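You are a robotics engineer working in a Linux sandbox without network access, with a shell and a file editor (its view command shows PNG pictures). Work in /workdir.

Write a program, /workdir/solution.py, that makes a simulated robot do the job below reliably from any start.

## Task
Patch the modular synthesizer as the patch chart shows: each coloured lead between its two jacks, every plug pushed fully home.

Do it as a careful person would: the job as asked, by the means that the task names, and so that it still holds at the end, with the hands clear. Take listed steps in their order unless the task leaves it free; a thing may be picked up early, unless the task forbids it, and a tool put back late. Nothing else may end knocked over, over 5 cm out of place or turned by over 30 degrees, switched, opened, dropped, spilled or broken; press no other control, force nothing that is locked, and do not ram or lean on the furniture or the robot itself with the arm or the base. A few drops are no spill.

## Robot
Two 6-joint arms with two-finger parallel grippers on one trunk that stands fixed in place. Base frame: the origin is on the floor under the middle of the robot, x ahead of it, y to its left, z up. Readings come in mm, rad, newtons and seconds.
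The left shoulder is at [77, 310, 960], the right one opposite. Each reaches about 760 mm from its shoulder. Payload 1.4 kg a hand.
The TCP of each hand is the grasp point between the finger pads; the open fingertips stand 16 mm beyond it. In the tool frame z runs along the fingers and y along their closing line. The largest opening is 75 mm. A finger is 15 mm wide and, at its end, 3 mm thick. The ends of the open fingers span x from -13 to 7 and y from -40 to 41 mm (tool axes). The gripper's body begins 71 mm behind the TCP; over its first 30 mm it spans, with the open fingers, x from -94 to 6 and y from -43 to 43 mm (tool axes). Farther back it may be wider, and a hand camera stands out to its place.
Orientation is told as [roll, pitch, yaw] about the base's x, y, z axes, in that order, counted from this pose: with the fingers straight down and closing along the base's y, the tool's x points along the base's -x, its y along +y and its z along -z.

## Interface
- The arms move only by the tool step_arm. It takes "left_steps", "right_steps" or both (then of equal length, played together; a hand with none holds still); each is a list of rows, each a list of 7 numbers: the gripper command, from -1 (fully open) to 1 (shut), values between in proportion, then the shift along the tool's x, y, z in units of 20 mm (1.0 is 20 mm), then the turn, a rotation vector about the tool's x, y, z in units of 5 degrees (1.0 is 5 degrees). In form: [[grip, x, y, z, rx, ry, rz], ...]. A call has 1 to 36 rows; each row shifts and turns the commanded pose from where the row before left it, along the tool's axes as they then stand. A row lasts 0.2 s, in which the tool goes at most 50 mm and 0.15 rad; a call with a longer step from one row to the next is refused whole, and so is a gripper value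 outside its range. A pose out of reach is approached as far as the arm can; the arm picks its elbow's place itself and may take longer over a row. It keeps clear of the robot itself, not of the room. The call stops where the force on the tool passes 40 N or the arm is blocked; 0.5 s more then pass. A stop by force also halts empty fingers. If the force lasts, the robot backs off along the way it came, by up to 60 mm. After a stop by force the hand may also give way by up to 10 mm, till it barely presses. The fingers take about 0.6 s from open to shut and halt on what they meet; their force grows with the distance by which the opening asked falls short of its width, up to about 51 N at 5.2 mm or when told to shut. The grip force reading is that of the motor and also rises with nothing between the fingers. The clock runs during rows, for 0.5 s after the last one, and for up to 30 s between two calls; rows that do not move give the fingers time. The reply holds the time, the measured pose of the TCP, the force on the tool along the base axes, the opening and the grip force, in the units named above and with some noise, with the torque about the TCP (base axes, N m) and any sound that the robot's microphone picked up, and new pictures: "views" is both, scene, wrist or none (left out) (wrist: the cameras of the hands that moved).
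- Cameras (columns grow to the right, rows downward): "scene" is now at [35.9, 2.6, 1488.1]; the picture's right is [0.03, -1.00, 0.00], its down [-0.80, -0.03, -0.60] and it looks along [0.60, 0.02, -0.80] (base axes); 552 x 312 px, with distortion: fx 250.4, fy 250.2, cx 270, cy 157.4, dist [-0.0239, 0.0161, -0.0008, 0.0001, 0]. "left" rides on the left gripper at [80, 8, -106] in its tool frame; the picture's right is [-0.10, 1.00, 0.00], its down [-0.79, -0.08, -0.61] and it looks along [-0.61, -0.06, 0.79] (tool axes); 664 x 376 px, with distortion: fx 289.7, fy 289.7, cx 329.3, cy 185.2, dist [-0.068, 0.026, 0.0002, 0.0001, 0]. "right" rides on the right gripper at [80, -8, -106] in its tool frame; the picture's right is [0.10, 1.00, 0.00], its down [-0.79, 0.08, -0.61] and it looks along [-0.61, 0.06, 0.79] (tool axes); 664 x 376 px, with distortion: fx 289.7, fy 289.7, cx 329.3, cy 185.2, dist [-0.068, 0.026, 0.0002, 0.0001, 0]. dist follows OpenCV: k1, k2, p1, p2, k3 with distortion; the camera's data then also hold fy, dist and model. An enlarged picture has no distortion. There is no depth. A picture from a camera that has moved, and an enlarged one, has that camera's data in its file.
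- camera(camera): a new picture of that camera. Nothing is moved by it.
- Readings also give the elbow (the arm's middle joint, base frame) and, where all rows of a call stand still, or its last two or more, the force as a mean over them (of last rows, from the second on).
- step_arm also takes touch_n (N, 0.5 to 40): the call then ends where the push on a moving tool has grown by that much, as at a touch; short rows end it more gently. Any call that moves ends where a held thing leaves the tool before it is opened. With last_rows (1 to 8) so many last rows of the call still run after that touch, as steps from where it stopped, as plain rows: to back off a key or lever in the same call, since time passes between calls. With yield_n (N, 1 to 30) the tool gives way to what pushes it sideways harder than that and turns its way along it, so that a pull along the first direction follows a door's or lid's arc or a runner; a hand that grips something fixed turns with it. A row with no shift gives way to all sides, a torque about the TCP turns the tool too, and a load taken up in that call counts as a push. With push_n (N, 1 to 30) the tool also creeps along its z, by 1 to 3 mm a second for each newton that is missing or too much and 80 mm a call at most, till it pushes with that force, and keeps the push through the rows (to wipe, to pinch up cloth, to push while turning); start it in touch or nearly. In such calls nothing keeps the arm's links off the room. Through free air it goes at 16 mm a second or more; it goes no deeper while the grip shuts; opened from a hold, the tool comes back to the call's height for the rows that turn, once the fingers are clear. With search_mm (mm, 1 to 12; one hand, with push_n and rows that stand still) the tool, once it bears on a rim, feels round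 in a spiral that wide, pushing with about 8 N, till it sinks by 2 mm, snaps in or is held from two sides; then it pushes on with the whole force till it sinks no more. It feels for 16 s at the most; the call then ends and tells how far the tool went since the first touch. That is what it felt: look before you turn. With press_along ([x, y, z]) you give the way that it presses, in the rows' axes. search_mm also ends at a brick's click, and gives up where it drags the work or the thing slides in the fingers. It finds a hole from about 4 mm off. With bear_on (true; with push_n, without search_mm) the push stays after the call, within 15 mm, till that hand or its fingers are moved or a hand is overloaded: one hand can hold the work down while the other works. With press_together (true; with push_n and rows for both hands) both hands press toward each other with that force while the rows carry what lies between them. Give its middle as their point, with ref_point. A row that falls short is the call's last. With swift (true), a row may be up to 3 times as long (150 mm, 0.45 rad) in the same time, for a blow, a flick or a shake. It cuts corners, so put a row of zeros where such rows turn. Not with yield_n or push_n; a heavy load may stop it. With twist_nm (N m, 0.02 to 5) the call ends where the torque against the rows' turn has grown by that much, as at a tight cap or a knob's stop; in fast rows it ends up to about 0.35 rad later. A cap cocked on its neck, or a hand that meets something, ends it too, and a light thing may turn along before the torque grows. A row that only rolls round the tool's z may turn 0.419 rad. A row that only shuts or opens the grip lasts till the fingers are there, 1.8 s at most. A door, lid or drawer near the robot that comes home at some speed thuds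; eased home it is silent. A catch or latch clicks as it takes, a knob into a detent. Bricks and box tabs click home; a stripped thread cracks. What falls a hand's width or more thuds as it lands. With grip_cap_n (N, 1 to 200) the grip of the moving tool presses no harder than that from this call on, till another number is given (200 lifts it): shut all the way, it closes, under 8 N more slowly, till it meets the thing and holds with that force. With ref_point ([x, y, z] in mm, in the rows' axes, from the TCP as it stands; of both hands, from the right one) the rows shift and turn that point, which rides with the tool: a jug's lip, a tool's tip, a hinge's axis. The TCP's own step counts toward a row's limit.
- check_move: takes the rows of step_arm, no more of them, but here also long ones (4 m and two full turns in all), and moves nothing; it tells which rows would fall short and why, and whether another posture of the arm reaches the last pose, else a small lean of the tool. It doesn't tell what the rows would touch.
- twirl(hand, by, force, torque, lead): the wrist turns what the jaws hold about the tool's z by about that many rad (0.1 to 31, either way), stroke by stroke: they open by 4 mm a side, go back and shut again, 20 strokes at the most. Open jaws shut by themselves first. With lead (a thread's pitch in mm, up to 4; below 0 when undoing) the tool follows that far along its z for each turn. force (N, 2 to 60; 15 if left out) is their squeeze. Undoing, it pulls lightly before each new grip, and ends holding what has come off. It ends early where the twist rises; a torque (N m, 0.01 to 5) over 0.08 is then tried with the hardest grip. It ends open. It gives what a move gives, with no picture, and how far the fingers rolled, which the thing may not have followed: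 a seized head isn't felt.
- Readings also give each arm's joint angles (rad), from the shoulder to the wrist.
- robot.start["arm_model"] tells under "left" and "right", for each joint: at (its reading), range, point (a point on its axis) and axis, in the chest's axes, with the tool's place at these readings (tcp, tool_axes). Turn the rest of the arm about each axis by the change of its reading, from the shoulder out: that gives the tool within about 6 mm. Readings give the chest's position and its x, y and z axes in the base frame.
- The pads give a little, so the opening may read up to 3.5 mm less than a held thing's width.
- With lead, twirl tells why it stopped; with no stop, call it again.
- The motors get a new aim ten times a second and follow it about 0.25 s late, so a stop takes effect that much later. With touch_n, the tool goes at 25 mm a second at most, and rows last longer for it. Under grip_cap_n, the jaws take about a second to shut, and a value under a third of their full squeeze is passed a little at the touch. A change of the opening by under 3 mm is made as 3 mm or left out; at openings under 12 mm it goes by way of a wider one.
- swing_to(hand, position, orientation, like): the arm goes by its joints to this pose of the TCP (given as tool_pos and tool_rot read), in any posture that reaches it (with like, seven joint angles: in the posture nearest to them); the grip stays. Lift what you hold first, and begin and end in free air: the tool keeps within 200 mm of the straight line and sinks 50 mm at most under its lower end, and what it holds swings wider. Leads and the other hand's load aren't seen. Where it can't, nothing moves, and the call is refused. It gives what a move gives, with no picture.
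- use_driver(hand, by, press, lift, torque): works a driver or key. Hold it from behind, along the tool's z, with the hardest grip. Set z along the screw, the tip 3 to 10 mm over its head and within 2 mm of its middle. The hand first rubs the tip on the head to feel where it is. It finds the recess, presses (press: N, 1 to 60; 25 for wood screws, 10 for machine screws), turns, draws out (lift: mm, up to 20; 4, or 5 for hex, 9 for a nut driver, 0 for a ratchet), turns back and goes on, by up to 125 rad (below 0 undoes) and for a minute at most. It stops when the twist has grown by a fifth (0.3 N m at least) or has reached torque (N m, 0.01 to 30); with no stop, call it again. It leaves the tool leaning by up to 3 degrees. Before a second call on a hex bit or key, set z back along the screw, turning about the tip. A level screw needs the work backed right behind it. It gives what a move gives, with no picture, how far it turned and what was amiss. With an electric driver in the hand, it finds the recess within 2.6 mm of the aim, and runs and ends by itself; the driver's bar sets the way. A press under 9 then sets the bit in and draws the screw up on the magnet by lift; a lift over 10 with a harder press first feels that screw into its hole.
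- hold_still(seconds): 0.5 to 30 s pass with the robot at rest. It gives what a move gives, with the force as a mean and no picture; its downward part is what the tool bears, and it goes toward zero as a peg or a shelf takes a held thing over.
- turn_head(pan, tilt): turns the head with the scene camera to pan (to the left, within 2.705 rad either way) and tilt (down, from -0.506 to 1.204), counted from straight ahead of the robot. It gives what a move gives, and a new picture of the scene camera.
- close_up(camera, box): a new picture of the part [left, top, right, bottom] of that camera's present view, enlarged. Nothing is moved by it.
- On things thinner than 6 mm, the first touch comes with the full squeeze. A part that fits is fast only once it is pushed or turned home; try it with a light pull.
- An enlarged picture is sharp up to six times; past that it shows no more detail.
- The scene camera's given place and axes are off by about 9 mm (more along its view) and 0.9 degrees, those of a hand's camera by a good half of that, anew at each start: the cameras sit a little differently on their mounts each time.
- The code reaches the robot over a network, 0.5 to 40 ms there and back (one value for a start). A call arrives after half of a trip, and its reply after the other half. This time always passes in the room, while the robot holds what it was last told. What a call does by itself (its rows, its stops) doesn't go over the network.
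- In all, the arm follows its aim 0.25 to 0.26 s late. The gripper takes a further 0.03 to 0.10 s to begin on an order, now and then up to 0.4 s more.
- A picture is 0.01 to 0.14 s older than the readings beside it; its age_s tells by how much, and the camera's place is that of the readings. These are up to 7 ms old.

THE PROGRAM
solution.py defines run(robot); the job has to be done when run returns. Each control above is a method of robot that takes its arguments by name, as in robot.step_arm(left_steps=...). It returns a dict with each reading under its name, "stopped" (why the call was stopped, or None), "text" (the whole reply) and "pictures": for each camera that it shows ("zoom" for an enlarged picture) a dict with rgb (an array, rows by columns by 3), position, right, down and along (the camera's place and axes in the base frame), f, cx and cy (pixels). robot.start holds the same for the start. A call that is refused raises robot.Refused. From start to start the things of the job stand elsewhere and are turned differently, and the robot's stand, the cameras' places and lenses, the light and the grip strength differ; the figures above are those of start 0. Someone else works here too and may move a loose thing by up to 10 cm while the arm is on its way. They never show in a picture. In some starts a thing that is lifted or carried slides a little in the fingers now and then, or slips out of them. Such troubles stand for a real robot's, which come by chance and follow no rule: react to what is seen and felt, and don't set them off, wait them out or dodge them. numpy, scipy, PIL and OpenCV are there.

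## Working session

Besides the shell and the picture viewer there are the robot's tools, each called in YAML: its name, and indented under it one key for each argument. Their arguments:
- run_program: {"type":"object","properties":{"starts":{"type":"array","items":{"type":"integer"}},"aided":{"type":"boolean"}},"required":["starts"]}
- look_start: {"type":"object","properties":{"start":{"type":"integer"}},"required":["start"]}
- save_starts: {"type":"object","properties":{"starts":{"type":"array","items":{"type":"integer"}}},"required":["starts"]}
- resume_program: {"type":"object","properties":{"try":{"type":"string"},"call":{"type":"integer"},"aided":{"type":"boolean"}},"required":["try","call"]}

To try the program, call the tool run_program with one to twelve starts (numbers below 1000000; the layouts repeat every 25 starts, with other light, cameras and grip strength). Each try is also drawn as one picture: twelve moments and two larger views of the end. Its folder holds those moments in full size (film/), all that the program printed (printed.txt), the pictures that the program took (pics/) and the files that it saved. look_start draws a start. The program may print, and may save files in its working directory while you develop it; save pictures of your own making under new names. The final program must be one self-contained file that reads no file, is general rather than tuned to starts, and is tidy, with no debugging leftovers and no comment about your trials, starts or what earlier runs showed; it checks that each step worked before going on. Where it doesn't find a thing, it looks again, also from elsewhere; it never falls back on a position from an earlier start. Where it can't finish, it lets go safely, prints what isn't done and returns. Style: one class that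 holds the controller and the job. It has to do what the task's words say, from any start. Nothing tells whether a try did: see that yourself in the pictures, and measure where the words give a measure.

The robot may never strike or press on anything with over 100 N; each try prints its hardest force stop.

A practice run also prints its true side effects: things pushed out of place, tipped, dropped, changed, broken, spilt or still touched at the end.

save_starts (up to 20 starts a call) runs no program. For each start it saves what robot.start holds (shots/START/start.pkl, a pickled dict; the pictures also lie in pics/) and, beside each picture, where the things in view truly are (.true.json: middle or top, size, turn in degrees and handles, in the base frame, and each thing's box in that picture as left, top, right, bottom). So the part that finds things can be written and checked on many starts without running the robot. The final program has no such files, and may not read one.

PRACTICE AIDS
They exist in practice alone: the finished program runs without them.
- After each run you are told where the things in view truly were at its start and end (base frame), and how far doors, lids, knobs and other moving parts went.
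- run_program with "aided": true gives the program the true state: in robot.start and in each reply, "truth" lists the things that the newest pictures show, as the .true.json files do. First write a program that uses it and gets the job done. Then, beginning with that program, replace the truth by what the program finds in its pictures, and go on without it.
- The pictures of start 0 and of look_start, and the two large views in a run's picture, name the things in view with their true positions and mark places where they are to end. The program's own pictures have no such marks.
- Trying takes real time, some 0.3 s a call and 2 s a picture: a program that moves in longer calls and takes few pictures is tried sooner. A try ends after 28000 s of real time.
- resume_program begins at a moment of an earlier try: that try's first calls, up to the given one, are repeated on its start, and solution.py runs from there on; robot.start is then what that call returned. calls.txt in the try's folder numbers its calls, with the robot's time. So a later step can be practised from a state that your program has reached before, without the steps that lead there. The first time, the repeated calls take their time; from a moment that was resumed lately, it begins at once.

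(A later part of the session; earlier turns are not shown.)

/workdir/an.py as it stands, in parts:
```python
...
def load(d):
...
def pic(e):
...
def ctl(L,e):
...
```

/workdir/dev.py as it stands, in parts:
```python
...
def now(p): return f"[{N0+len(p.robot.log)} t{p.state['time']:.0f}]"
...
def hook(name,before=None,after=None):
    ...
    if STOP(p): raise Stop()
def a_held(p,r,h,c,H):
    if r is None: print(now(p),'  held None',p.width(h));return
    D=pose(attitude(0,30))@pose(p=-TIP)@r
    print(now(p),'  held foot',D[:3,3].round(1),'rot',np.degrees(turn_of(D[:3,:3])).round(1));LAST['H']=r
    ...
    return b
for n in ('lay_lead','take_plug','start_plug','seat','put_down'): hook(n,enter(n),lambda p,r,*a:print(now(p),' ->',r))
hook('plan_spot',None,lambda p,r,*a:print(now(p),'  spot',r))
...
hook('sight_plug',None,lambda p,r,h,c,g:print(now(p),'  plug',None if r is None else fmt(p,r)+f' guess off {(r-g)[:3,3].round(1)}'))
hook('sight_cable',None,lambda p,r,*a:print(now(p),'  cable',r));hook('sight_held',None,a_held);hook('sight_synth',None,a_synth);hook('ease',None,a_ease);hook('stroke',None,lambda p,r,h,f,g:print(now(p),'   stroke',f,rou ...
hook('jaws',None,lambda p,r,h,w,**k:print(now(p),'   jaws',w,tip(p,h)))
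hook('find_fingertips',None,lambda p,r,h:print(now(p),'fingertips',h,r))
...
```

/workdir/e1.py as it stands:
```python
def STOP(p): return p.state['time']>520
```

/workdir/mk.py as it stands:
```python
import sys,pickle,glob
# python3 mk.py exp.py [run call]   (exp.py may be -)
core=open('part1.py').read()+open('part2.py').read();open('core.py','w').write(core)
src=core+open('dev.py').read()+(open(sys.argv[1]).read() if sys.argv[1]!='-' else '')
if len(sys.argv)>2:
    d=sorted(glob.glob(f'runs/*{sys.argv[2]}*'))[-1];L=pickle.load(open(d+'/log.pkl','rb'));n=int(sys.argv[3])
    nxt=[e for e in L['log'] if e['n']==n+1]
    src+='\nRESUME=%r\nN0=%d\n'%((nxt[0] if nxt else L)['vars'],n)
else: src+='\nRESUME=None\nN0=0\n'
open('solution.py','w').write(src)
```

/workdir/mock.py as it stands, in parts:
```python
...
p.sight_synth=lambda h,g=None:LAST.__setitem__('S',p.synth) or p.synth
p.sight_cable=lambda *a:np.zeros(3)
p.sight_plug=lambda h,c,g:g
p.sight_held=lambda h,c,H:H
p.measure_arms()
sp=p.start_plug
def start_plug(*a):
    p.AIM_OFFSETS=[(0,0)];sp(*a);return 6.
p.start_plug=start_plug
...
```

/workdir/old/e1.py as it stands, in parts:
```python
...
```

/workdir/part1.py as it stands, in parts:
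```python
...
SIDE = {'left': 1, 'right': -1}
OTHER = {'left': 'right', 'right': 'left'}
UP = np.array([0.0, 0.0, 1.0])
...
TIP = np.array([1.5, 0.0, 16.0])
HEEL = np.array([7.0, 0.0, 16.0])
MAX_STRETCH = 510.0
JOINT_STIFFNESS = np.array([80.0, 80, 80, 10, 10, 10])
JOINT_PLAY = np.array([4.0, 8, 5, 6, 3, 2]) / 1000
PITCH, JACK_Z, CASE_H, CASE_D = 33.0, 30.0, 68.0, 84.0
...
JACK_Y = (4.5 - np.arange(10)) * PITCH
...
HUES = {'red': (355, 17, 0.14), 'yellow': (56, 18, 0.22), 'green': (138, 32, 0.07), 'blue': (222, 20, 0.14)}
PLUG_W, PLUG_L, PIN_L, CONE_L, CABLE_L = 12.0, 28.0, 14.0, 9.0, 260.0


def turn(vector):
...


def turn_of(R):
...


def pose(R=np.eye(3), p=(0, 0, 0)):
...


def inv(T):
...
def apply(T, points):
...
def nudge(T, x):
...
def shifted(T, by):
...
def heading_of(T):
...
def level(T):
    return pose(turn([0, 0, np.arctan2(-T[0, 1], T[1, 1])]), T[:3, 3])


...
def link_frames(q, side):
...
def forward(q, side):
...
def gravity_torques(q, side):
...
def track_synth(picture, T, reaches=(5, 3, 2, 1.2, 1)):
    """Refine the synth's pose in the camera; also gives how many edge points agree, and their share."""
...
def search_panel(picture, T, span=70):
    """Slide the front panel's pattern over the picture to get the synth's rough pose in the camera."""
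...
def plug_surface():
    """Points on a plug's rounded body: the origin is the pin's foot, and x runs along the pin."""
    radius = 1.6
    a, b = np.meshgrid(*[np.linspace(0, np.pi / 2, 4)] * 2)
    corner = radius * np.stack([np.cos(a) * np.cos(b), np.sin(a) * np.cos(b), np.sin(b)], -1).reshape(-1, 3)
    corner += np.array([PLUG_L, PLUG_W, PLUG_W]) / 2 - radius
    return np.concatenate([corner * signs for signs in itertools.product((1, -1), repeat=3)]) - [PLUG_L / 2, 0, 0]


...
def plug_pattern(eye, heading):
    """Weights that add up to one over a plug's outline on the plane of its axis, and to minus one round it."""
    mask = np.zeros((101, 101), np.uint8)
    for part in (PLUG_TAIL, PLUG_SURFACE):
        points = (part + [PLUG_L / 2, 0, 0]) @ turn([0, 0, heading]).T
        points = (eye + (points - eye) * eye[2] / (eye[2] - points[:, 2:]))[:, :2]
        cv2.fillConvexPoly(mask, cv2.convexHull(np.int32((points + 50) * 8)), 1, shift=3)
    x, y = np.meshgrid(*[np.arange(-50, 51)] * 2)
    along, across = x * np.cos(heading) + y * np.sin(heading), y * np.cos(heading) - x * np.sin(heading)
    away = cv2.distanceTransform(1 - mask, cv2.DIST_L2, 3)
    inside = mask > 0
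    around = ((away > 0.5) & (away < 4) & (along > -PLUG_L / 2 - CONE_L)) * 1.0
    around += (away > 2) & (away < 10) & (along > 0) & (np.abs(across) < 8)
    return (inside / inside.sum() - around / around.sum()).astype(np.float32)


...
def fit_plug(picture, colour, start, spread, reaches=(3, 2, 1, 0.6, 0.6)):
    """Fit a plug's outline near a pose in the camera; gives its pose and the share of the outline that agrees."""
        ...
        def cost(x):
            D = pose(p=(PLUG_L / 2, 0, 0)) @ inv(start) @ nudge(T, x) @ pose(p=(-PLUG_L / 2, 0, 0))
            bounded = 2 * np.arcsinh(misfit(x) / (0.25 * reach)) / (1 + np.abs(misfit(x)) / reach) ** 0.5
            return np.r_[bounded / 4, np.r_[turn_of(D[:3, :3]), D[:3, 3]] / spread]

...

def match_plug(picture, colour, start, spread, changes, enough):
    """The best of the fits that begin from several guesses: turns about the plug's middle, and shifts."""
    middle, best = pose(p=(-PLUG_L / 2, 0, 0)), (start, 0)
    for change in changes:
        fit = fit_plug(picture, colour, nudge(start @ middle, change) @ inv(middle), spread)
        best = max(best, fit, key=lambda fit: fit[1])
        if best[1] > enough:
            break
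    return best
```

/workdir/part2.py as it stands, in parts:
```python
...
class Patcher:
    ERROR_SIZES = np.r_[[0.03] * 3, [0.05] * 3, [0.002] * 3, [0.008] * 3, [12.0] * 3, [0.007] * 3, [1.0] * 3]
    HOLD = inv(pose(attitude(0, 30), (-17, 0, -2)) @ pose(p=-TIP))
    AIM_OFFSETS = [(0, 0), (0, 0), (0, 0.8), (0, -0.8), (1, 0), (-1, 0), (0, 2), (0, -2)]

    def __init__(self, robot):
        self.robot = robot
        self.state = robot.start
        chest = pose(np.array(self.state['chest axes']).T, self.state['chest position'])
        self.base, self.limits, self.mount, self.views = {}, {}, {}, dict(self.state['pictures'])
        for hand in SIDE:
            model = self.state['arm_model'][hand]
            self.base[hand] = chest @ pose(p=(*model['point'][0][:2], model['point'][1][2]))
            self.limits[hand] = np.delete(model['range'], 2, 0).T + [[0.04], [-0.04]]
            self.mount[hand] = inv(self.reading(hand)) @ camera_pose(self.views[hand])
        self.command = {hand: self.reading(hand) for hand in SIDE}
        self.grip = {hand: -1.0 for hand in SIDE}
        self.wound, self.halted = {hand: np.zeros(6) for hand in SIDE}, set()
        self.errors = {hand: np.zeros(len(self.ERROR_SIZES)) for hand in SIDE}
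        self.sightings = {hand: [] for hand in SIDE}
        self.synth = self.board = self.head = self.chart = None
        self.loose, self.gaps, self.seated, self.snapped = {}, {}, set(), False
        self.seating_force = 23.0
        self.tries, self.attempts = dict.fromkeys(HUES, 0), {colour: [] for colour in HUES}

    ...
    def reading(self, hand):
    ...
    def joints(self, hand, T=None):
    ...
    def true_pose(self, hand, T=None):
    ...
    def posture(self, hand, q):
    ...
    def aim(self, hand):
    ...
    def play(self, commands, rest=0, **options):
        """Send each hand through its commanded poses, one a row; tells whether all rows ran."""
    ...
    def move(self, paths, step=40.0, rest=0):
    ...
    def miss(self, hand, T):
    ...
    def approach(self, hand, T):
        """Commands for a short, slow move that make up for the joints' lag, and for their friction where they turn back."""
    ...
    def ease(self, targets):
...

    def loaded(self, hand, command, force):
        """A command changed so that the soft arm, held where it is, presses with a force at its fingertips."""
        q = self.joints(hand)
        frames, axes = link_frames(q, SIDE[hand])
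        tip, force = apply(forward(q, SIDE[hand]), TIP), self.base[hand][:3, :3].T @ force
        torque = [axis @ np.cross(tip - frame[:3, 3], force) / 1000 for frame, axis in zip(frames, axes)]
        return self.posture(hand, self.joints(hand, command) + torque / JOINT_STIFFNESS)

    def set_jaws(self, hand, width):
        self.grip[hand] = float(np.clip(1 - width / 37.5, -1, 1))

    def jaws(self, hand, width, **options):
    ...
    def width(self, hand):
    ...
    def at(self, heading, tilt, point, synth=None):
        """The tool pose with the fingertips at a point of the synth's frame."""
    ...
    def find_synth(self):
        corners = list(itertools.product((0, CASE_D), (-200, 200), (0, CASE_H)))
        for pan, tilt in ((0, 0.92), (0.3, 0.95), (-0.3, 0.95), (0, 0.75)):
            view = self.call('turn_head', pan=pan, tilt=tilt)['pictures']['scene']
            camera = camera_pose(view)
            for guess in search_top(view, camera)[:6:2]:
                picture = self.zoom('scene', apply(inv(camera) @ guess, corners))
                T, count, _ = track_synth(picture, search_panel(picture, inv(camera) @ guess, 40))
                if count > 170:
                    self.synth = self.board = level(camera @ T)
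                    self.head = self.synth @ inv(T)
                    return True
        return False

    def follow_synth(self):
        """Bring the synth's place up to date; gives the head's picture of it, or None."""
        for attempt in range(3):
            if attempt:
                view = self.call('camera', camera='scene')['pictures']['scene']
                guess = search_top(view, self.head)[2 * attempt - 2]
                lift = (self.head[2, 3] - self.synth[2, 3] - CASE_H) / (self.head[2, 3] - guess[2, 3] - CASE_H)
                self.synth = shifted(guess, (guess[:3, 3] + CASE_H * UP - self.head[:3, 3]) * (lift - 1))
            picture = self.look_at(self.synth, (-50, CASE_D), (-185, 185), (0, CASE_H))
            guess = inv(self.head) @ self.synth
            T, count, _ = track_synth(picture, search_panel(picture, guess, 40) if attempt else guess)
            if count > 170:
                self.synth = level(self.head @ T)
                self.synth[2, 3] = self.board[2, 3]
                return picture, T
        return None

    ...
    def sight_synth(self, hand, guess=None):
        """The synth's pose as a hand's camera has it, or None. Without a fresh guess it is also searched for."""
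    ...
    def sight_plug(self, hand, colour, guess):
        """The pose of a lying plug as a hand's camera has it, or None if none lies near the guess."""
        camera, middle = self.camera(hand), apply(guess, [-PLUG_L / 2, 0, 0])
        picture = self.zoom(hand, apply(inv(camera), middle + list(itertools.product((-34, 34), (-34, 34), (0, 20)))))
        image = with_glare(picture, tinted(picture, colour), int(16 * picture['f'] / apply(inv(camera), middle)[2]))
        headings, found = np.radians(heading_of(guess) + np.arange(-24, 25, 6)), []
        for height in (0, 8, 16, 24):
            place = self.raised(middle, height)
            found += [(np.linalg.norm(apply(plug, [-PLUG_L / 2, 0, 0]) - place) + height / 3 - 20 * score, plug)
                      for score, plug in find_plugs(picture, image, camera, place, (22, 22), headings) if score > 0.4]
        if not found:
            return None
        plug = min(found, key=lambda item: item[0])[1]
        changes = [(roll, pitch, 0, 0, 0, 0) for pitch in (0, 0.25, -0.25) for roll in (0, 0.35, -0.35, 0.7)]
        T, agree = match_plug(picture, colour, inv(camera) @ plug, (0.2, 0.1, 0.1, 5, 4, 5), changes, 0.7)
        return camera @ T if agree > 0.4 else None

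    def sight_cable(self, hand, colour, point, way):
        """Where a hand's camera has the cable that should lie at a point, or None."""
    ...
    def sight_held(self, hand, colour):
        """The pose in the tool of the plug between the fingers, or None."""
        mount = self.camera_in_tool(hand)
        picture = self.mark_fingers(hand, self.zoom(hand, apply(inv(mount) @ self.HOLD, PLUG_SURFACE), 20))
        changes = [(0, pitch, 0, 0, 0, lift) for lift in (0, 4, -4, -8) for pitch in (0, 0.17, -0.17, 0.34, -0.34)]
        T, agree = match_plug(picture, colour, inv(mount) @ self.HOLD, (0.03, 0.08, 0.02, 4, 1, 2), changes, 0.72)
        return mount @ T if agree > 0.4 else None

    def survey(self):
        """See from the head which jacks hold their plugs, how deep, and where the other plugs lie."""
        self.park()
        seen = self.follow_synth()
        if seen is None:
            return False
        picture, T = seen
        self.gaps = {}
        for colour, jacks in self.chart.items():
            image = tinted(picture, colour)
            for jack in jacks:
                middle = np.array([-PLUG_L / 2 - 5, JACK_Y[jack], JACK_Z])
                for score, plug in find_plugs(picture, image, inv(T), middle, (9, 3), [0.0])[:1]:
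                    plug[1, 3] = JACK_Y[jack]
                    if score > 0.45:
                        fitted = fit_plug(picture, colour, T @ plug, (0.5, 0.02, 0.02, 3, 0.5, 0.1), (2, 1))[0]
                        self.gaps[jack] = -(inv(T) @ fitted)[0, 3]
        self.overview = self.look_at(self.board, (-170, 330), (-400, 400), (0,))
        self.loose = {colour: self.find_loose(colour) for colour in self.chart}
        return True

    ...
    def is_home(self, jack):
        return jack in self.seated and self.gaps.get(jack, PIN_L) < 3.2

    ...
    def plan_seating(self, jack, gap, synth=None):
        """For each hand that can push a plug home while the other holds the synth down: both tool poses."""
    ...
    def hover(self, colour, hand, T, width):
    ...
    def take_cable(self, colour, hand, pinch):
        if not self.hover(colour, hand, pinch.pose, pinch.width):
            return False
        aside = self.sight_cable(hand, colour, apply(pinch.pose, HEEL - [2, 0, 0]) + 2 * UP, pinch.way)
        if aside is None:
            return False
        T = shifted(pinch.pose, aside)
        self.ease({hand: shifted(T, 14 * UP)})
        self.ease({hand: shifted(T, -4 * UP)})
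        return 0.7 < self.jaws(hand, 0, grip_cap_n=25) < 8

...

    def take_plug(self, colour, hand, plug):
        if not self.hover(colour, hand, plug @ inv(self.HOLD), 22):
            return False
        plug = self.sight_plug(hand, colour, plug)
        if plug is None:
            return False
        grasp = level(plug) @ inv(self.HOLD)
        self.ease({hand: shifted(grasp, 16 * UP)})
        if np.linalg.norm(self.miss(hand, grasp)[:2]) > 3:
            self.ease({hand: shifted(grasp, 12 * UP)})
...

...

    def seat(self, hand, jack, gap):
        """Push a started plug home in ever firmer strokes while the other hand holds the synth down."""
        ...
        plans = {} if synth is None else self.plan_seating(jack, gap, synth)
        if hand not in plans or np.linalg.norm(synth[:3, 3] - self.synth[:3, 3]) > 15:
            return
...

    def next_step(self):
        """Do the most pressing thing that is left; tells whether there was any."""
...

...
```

```bash
cd /workdir; grep -A9 -E '^\[(368|376|405) .*TAKE' runs/020_start0/printed.txt | cut -c1-200; grep -E "jaws 0" runs/020_*/printed.txt | awk '{print $NF}' | sort | uniq -c
```

```text
[368 t441] TAKE_PLUG red left [-36.0, 28.0, 18.0, -42.0, 180.0]
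[370 t445]   plug [-46.1  30.6   2.2] hd-28 pitch-1.2 TRUE [-50.3  36.8   7. ] hd-54 tilt76 err [ 4.2 -6.2 -4.8] guess off [ 1.2 -4.1  0.4]
[371 t447]    ease l tip[-50.8  34.4  19.1] lag[1.4 1.5 6.2] w22.3 miss[-0.2 -1.3 -2.7]
[372 t448]    ease l tip[-49.7  32.1  10.5] lag[ 2.7  0.2 16.1] w22.1 miss[-1.   1.  -9.9]
[372 t448]  -> False
[372 t448] PUT_DOWN left
[373 t449]    jaws 24 l tip[-49.1  33.2  10.4] lag[ 3.3  1.2 16.1] w24.9
[373 t449]  -> None
[376 t453] SURVEY True synth [4.9  1.99] -1.6 true (array([455.03, -17.53]), np.float64(-2.0))
    jack 0 gap 0.5 True  TRUE [-12.2 148.2  30. ] hd-1 tilt90 err [0.2 0.3 0. ]
--
[376 t453] TAKE_PLUG red left [-37.0, 28.0, 18.0, -42.0, 180.0]
[378 t457]   plug [-45.8  30.7   2.7] hd-29 pitch0.0 TRUE [-50.3  36.8   7. ] hd-54 tilt76 err [ 4.5 -6.1 -4.3] guess off [ 2.2 -4.4  0.7]
[379 t458]    ease l tip[-52.   35.3  15.1] lag[-1.8  2.5  2.5] w22.0 miss[ 1.2 -1.9  1.6]
[380 t459]    ease l tip[-49.6  33.    8.4] lag[ 0.7  1.1 11.2] w21.8 miss[-0.9  0.2 -7.6]
[380 t459]  -> False
[380 t459] PUT_DOWN left
[381 t461]    jaws 24 l tip[-49.9  35.2  10.3] lag[ 0.4  3.2 13.2] w24.9
[381 t461]  -> None
[384 t464] SURVEY True synth [4.86 2.05] -1.6 true (array([455.03, -17.53]), np.float64(-2.0))
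    jack 0 gap 0.4 True  TRUE [-12.2 148.2  30. ] hd-1 tilt90 err [0.3 0.3 0. ]
--
[405 t495] TAKE_PLUG red left [-46.0, 39.0, 18.0, -42.0, 180.0]
[407 t499]   plug [-54.7  41.3   2.6] hd-28 pitch3.9 TRUE [-60.7  47.4   7. ] hd-44 tilt76 err [ 6.  -6.2 -4.4] guess off [ 2.9 -4.5 -0.2]
[408 t500]    ease l tip[-59.1  49.2  14.7] lag[1.9 0.7 3.8] w22.0 miss[-0.4 -5.1  1.1]
[409 t501]    ease l tip[-60.5  44.3  11. ] lag[-1.7  2.9  0.8] w22.0 miss[ 1.  -0.2  0.7]
[410 t502]    ease l tip[-58.5  42.5   3. ] lag[ 1.2 -0.6  5.9] w22.0 miss[-0.9  1.6 -3.2]
    > 411 stopped in row 1 (left hand): the force on the tool passed its limit at 40 N (the readings are from after the stop); the commanded pose is now the measured one
    STOPPED 411 stopped in row 1 (left hand): the force on the tool passed its limit at 40 N (the readings are from after the stop); the commanded pose is now the measured one
[411 t502]    jaws 0 l tip[-56.9  42.9   4.7] lag[0. 0. 0.] w11.3
[411 t502]  -> True
[411 t502] START_PLUG red left 5
     17 w0.0
      1 w1.7
      1 w1.8
      8 w10.9
     14 w11.0
      6 w11.1
     30 w11.2
      1 w11.3
      1 w15.3
      2 w2.0
      2 w2.2
      3 w2.4
      3 w2.6
      1 w2.7
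      1 w2.8
      1 w3.0
```

```bash
cd /workdir; python3 - <<'E'
s=open('part1.py').read()
s=s.replace("return pose(turn([0, 0, np.arctan2(-T[0, 1], T[1, 1])]), T[:3, 3])","return pose(turn([0, 0, np.radians(heading_of(T))]), T[:3, 3])")
s=s.replace("JOINT_STIFFNESS = np.array([80.0, 80, 80, 10, 10, 10])","JOINT_STIFFNESS = np.array([72.0, 75, 76, 9.7, 9.5, 10])")
s=s.replace('''        best = max(best, fit, key=lambda fit: fit[1])
        if best[1] > enough:''','''        if fit[1] > best[1] + 0.05:
            best = fit
        if best[1] > 0.7:''').replace("def match_plug(picture, colour, start, spread, changes, enough):","def match_plug(picture, colour, start, spread, changes):")
s=s.replace("PLUG_W, PLUG_L, PIN_L, CONE_L, CABLE_L = 12.0, 28.0, 14.0, 9.0, 260.0","PLUG_W, PLUG_L, PIN_L, CONE_L, CABLE_L = 12.0, 28.0, 14.0, 9.0, 260.0\nPLUG_MIDDLE = np.array([-PLUG_L / 2, 0, 0])")
s=s.replace("middle, best = pose(p=(-PLUG_L / 2, 0, 0)), (start, 0)","middle, best = pose(p=PLUG_MIDDLE), (start, 0)")
s=s.replace("D = pose(p=(PLUG_L / 2, 0, 0)) @ inv(start) @ nudge(T, x) @ pose(p=(-PLUG_L / 2, 0, 0))","D = pose(p=-PLUG_MIDDLE) @ inv(start) @ nudge(T, x) @ pose(p=PLUG_MIDDLE)")
s=s.replace("(part + [PLUG_L / 2, 0, 0])","(part - PLUG_MIDDLE)").replace("repeat=3)]) - [PLUG_L / 2, 0, 0]","repeat=3)]) + PLUG_MIDDLE")
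open('part1.py','w').write(s)

s=open('part2.py').read()
def rep(a,b,n=1):
    global s
    assert s.count(a)>=1,a
    s=s.replace(a,b)
def between(a,b,new):
    global s
    i=s.index(a);j=s.index(b,i);s=s[:i]+new+s[j:]
rep("[-PLUG_L / 2, 0, 0]","PLUG_MIDDLE")
rep("changes, 0.7)","changes)");rep("changes, 0.72)","changes)")
rep("for lift in (0, 4, -4, -8)","for lift in (0, 4, -5)")
rep("AIM_OFFSETS = [(0, 0), (0, 0), (0, 0.8), (0, -0.8), (1, 0), (-1, 0), (0, 2), (0, -2)]",
    "AIM_OFFSETS = [(0, 0), (0, 0), (0, 1), (0, -1), (1, 0), (-1, 0)]\n    ROCKING = [(0, 0, 0), (0, 0, 9), (0, 9, 0), (0, 0, -9), (0, -9, 0)]")
rep("self.loose, self.gaps, self.seated, self.snapped = {}, {}, set(), False\n        self.seating_force = 23.0",
    "self.loose, self.gaps, self.seated, self.snapped = {}, {}, set(), False\n        self.seating_force, self.full_pushes = 23.0, [0] * len(JACK_Y)")
between("    def loaded(","    def set_jaws(",'''    def loaded(self, hand, command, force, offset=(0, 0, 0)):
        """A command changed so that the soft arm, held where it is, presses with a force at or beside its fingertips."""
        errors, q = self.errors[hand], self.joints(hand)
        q = q + errors[:6] + errors[6:12] * gravity_torques(q, SIDE[hand])
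        frames, axes = link_frames(q, SIDE[hand])
        force, offset = np.array([force, offset]) @ self.base[hand][:3, :3]
        point = apply(forward(q, SIDE[hand]), TIP) + offset
        torque = [axis @ np.cross(point - frame[:3, 3], force) / 1000 for frame, axis in zip(frames, axes)]
        return self.posture(hand, self.joints(hand, command) + torque / JOINT_STIFFNESS)

''')
rep('''                    if score > 0.45:
                        fitted = fit_plug(picture, colour, T @ plug, (0.5, 0.02, 0.02, 3, 0.5, 0.1), (2, 1))[0]
                        self.gaps[jack] = -(inv(T) @ fitted)[0, 3]
''','''                    fitted = fit_plug(picture, colour, T @ plug, (0.5, 0.02, 0.02, 3, 0.5, 0.1), (2, 1))[0]
                    gap = -(inv(T) @ fitted)[0, 3]
                    if score > 0.45 and gap < PIN_L - 1:
                        self.gaps[jack] = gap
''')
rep("return jack in self.seated and self.gaps.get(jack, PIN_L) < 3.2","return self.gaps.get(jack, PIN_L) < 3.2 and (jack in self.seated or self.full_pushes[jack] >= 3)")
between("        aside = self.sight_cable(","        self.ease({hand: shifted(T, 14 * UP)})",'''        expected = apply(pinch.pose, HEEL - [2, 0, 0]) + 2 * UP
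        found = self.sight_cable(hand, colour, expected, pinch.way)
        if found is None:
            return False
        T = shifted(pinch.pose, found - expected - min(found[2] - expected[2], 8) * UP)
''')
between("    def take_plug(","    def seat(",'''    def holds_plug(self, hand):
        return 9 < self.width(hand) < 13.5

    def take_plug(self, colour, hand, plug):
        if not self.hover(colour, hand, plug @ inv(self.HOLD), 22):
            return False
        plug = self.sight_plug(hand, colour, plug)
        if plug is None:
            return False
        R = level(plug)[:3, :3] @ turn([0, np.clip(-plug[2, 0], -0.05, 0.26), 0])
        grasp = pose(R, apply(plug, PLUG_MIDDLE) - R @ PLUG_MIDDLE) @ inv(self.HOLD)
        self.ease({hand: shifted(grasp, 16 * UP)})
        if np.linalg.norm(self.miss(hand, grasp)[:2]) > 3:
            self.ease({hand: shifted(grasp, 12 * UP)})
        self.ease({hand: grasp})
        if self.miss(hand, grasp)[2] < -5:
            return False
        self.jaws(hand, 0, grip_cap_n=200)
        return self.holds_plug(hand)

    def carry_plug(self, hand, T):
        """Go over the other leads, and round the synth's corner, to a tool pose."""
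        ends = [(end, apply(inv(self.synth) @ end, TIP)) for end in (self.aim(hand), T)]
        over = [shifted(end, (58 - z) * UP) for end, (_, _, z) in ends]
        corners = [self.at(0, 30, (-47, np.clip(y, -205, 205), 58)) for _, (x, y, _) in ends if x > -40 and abs(y) > 177]
        return self.move({hand: [over[0], *corners, over[1], T]}, 24, rest=1) and self.holds_plug(hand)

    def pin_place(self, hand, jack, held, synth):
        """The pin's tip, counted from the jack's mouth."""
        return apply(inv(synth) @ self.true_pose(hand) @ held, [PIN_L, 0, 0]) - [0, JACK_Y[jack], JACK_Z]

    def guide_pin(self, hand, jack, held, synth, offset):
        """Line the held plug's pin up just before the jack's mouth, by sight; gives the synth as last seen."""
        mouth = (0, JACK_Y[jack] + offset[0], JACK_Z + offset[1])
        for step in range(7):
            synth = self.sight_synth(hand, synth)
            if synth is None or not self.in_place(synth):
                return None
            frame = pose(level(synth)[:3, :3], apply(synth, mouth))
            plug = inv(frame) @ self.true_pose(hand) @ held
            pin = apply(plug, [PIN_L, 0, 0])
            askew = np.linalg.norm(turn_of(plug[:3, :3])[1:]) > 0.04
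            if step == 6 or (not askew and -5.5 < pin[0] < 0 and np.hypot(pin[1], pin[2]) < 0.7 + 0.15 * step):
                return synth
            far = askew or np.hypot(pin[1], pin[2]) > 4
            self.ease({hand: frame @ pose(p=(-PIN_L - 7, 0, 0)) @ inv(held) if far else
                       shifted(self.true_pose(hand), frame[:3, :3] @ ((max(pin[0], -3.5), 0, 0) - pin)
                               - max(pin[0] + 2, 0) * frame[:3, 0])})

    def in_place(self, synth):
        return np.abs((inv(self.synth) @ synth)[:3, 3]).max() < 28

    def press_pin(self, hand, way, advance, force):
        """Bring the pin up to the jack, press with a force that doesn't shift the synth, and ease off."""
        touch = self.approach(hand, shifted(self.true_pose(hand), advance * way))
        parts = [(part, (0, 0, 0)) for part in (0, 0.2, 0.4, 0.6, 0.8)] + [(1, offset) for offset in self.ROCKING]
        parts += [(part, (0, 0, 0)) for part in (0.6, 0.2, 0)]
        self.play({hand: touch + [self.loaded(hand, touch[-1], part * force * way, offset) for part, offset in parts]})

    def start_plug(self, colour, hand, jack):
        """Press the held plug's pin into its jack till it sticks there; gives the gap left, or None."""
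        synth = None
        for offset in self.AIM_OFFSETS:
            held = self.sight_held(hand, colour)
            synth = None if held is None else self.guide_pin(hand, jack, held, synth, offset)
            if synth is None:
                return None
            way, pin = level(synth)[:3, 0], self.pin_place(hand, jack, held, synth)
            for force in (11, 12.5, 14):
                self.press_pin(hand, way, max(1 - pin[0], 0), force)
                seen = self.sight_synth(hand, synth)
                synth = synth if seen is None else seen
                pin = self.pin_place(hand, jack, held, synth)
                entered = pin[0] > 5 or (pin[0] > 2 and np.hypot(pin[1], pin[2]) < 1.5)
                if pin[0] > 6.5 or not entered:
                    break
            if entered:
                self.move({hand: [self.true_pose(hand)]})
                return max(PIN_L - pin[0], 0)
            self.ease({hand: shifted(self.true_pose(hand), -8 * way)})
        return None

    def plug_in(self, colour, hand, plug, jack):
        """Take a lying plug to its jack and seat it; one that won't enter is laid back."""
        self.snapped, gap = False, None
        if self.take_plug(colour, hand, plug):
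            origin = shifted(self.true_pose(hand), 3 * UP)
            if self.carry_plug(hand, self.at(0, 30, (-PIN_L - 33, JACK_Y[jack], JACK_Z - 2))):
                gap = self.start_plug(colour, hand, jack)
            if gap is None and self.width(hand) > 2:
                self.carry_plug(hand, origin)
        self.jaws(hand, 24)
        if gap is not None and self.snapped:
            self.seated.add(jack)
        elif gap is not None and hand in self.plan_seating(jack, gap):
            self.move({hand: [shifted(self.aim(hand), 45 * UP)]})
            self.seat(hand, jack, gap)

''')
between("        if hand not in plans or","    def next_step(",'''        if hand not in plans or not self.in_place(synth):
            return
        push = plans[hand][0]
        self.ease({hand: shifted(push, 14 * UP), other: shifted(hold, 8 * UP)})
        self.ease({hand: push, other: shifted(hold, -3 * UP)})
        self.snapped = False
        self.jaws(hand, 0, grip_cap_n=200)
        if self.holds_plug(hand):
            start = {each: self.true_pose(each) for each in SIDE}
            for force in np.arange(self.seating_force, 36, 3):
                self.stroke(hand, level(synth)[:3, 0], force, gap + self.miss(hand, start[hand]) @ synth[:3, 0])
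                if self.snapped:
                    self.seating_force = min(force, 29)
                    self.seated.add(jack)
                if (self.snapped or np.linalg.norm(self.miss(other, start[other])) > 9
                        or np.linalg.norm(self.miss(hand, start[hand])) > gap + 6):
                    break
            else:
                self.full_pushes[jack] += 1
        self.jaws(hand, 24)

    def stroke(self, hand, way, force, gap):
        """Press the gripped plug along its pin, rock it and ease off, with the other hand's weight on the synth."""
        other, down = OTHER[hand], -(UP + 0.1 * way)
        advance, top = max(gap - 2, 0) * way, shifted(self.reading(other), -3 * UP)
        weight = 24 * min(1, MAX_LAG / np.linalg.norm((self.loaded(other, top, 24 * down) - top)[:3, 3]))
        rising, falling, centred = [0.2, 0.4, 0.6, 0.8], [0.8, 0.6, 0.4, 0.2, 0], (0, 0, 0)
        parts = ([(part, part, centred) for part in [0] + rising] + [(1, 1, offset) for offset in self.ROCKING]
                 + [(1, part, centred) for part in falling])
        return self.play({hand: [self.loaded(hand, shifted(self.reading(hand), moved * advance), part * force * way, offset)
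                                 for moved, part, offset in parts],
                          other: [self.loaded(other, top, part * weight * down) for part in rising + [1] * 7 + falling[1:]]})

''')
rep("if count > 170:\n                self.synth = level(self.head @ T)","if count > 150 and share > 0.55:\n                self.synth = level(self.head @ T)")
rep("T, count, _ = track_synth(picture, search_panel(picture, guess, 40) if attempt else guess)","T, count, share = track_synth(picture, search_panel(picture, guess, 40) if attempt else guess)")
open('part2.py','w').write(s)
s=open('part1.py').read()
rep("MAX_STRETCH = 510.0","MAX_STRETCH, MAX_LAG = 510.0, 205.0")
open('part1.py','w').write(s)
s=open('dev.py').read()
rep("def a_held(p,r,h,c,H):","def a_held(p,r,h,c):")
rep("'seat','put_down')","'seat')")
rep("lambda p,r,h,f,g:print(now(p),'   stroke'","lambda p,r,h,w,f,g:print(now(p),'   stroke'")
rep("hook('jaws'","hook('press_pin',None,lambda p,r,h,w,a,f:print(now(p),'   press',f));hook('carry_plug',None,lambda p,r,*a:print(now(p),'   carry',r))\nhook('jaws'")
open('dev.py','w').write(s)
s=open('mock.py').read()
rep("p.sight_cable=lambda *a:np.zeros(3)","p.sight_cable=lambda h,c,pt,w:pt");rep("p.sight_held=lambda h,c,H:H","p.sight_held=lambda h,c:p.HOLD")
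rep("sp(*a);return 6.","sp(*a);return 6.")
open('mock.py','w').write(s)
E
echo "def STOP(p): return p.state['time']>560" > e1.py; python3 mk.py e1.py; python3 mock.py 007_start21 2>&1 | grep -E "!!!|Error|error|Trace|line |^\{|^\[.*(LAY|TAKE|SEAT)" | cut -c1-150 | tail -40
cat > /tmp/h.py <<'E'
exec(open('/workdir/an.py').read())
res=[];bad=[]
for d in sorted(glob.glob('runs/020*')):
    L=load(d);log=L['log']
    es=[e for e in log if e['tag']=='survey' and e['name']=='close_up'][::2]
    for e in es[::3]:
        p=ctl(L,e);P=pic(e);T,c,s=track_synth(P,inv(p.head)@p.synth);res.append((c,s))
        for sh in (33,-33,66,16):
            T2,c2,s2=track_synth(P,T@pose(p=(0,sh,0)));bad.append((c2,s2))
print(np.percentile(res,[0,5,50,100],axis=0));print(np.percentile(bad,[0,50,95,100],axis=0))
E
python3 /tmp/h.py
```

```text
!!!!! in synth left -14.496015553391182
!!!!! in synth left -17.079261111568954
!!!!! in synth left -23.52715638728492
!!!!! in synth left -7.889087296525929
!!!!! in synth right -7.113614117695782
!!!!! in synth right -10.350296974816821
[195 t326] TAKE_PLUG red right [-59.0, -300.0, 9.0, -16.0, 180.0]
!!!!! in synth right -6.238597741231684
!!!!! in synth right -18.42069394485773
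!!!!! in synth right -16.44282750286132
!!!!! in synth right -7.0318945222305445
!!!!! in synth right -8.89029108206801
!!!!! in synth right -6.855634624767546
!!!!! in synth right -5.153849092918321
!!!!! in synth right -7.205566713220065
!!!!! in synth right -18.420693944857845
[210 t349] SEAT left 0 0
!!!!! in synth right -4.889087296526
!!!!! in synth right -4.889087296526
!!!!! in synth left -10.671316386801962
!!!!! in synth left -5.088536041404268
!!!!! in synth left -5.088536041404268
!!!!! in synth left -10.671316386801902
!!!!! in synth right -21.468539428800675
!!!!! in synth right -13.420257501529559
!!!!! in synth right -7.604214427886603
!!!!! in synth right -8.217935427814453
!!!!! in synth right -2.999584163596083
!!!!! in synth right -2.999584163596083
!!!!! in synth right -2.999584163596083
!!!!! in synth right -2.999584163596083
!!!!! in synth right -2.999584163596083
!!!!! in synth right -2.999584163596083
!!!!! in synth right -2.999584163596083
!!!!! in synth right -7.795335376765763
!!!!! in synth right -7.604214427886497
!!!!! in synth right -13.420257501529552
!!!!! in synth right -21.46853942880056
!!!!! in synth right -7.8890872965258865
{7: 0, 4: 0, 1: 0, 2: 0, 8: 0, 6: 0, 5: 0, 0: 0} {0, 1, 2, 4, 5, 6, 7, 8} 362.29999999999905 217
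[[210.     0.94]
 [211.     0.94]
 [239.     0.95]
 [284.     0.97]]
[[ 57.     0.2 ]
 [104.5    0.43]
 [149.05   0.53]
 [158.     0.55]]
```

```bash
cd /workdir && ls && wc -l part1.py part2.py solution.py && cat e1.py && cat mk.py
```

```text
an.py
arms.py
core.py
dev.py
e1.py
e2.py
lib.py
mk.py
mock.py
mont.py
old
part1.py
part2.py
pics
reach.py
runs
sh.py
shots
solution.py
start0
v2.py
   501 part1.py
   758 part2.py
  1369 solution.py
  2628 total
def STOP(p): return p.state['time']>560
import sys,pickle,glob
# python3 mk.py exp.py [run call]   (exp.py may be -)
core=open('part1.py').read()+open('part2.py').read();open('core.py','w').write(core)
src=core+open('dev.py').read()+(open(sys.argv[1]).read() if sys.argv[1]!='-' else '')
if len(sys.argv)>2:
    d=sorted(glob.glob(f'runs/*{sys.argv[2]}*'))[-1];L=pickle.load(open(d+'/log.pkl','rb'));n=int(sys.argv[3])
    nxt=[e for e in L['log'] if e['n']==n+1]
    src+='\nRESUME=%r\nN0=%d\n'%((nxt[0] if nxt else L)['vars'],n)
else: src+='\nRESUME=None\nN0=0\n'
open('solution.py','w').write(src)
```

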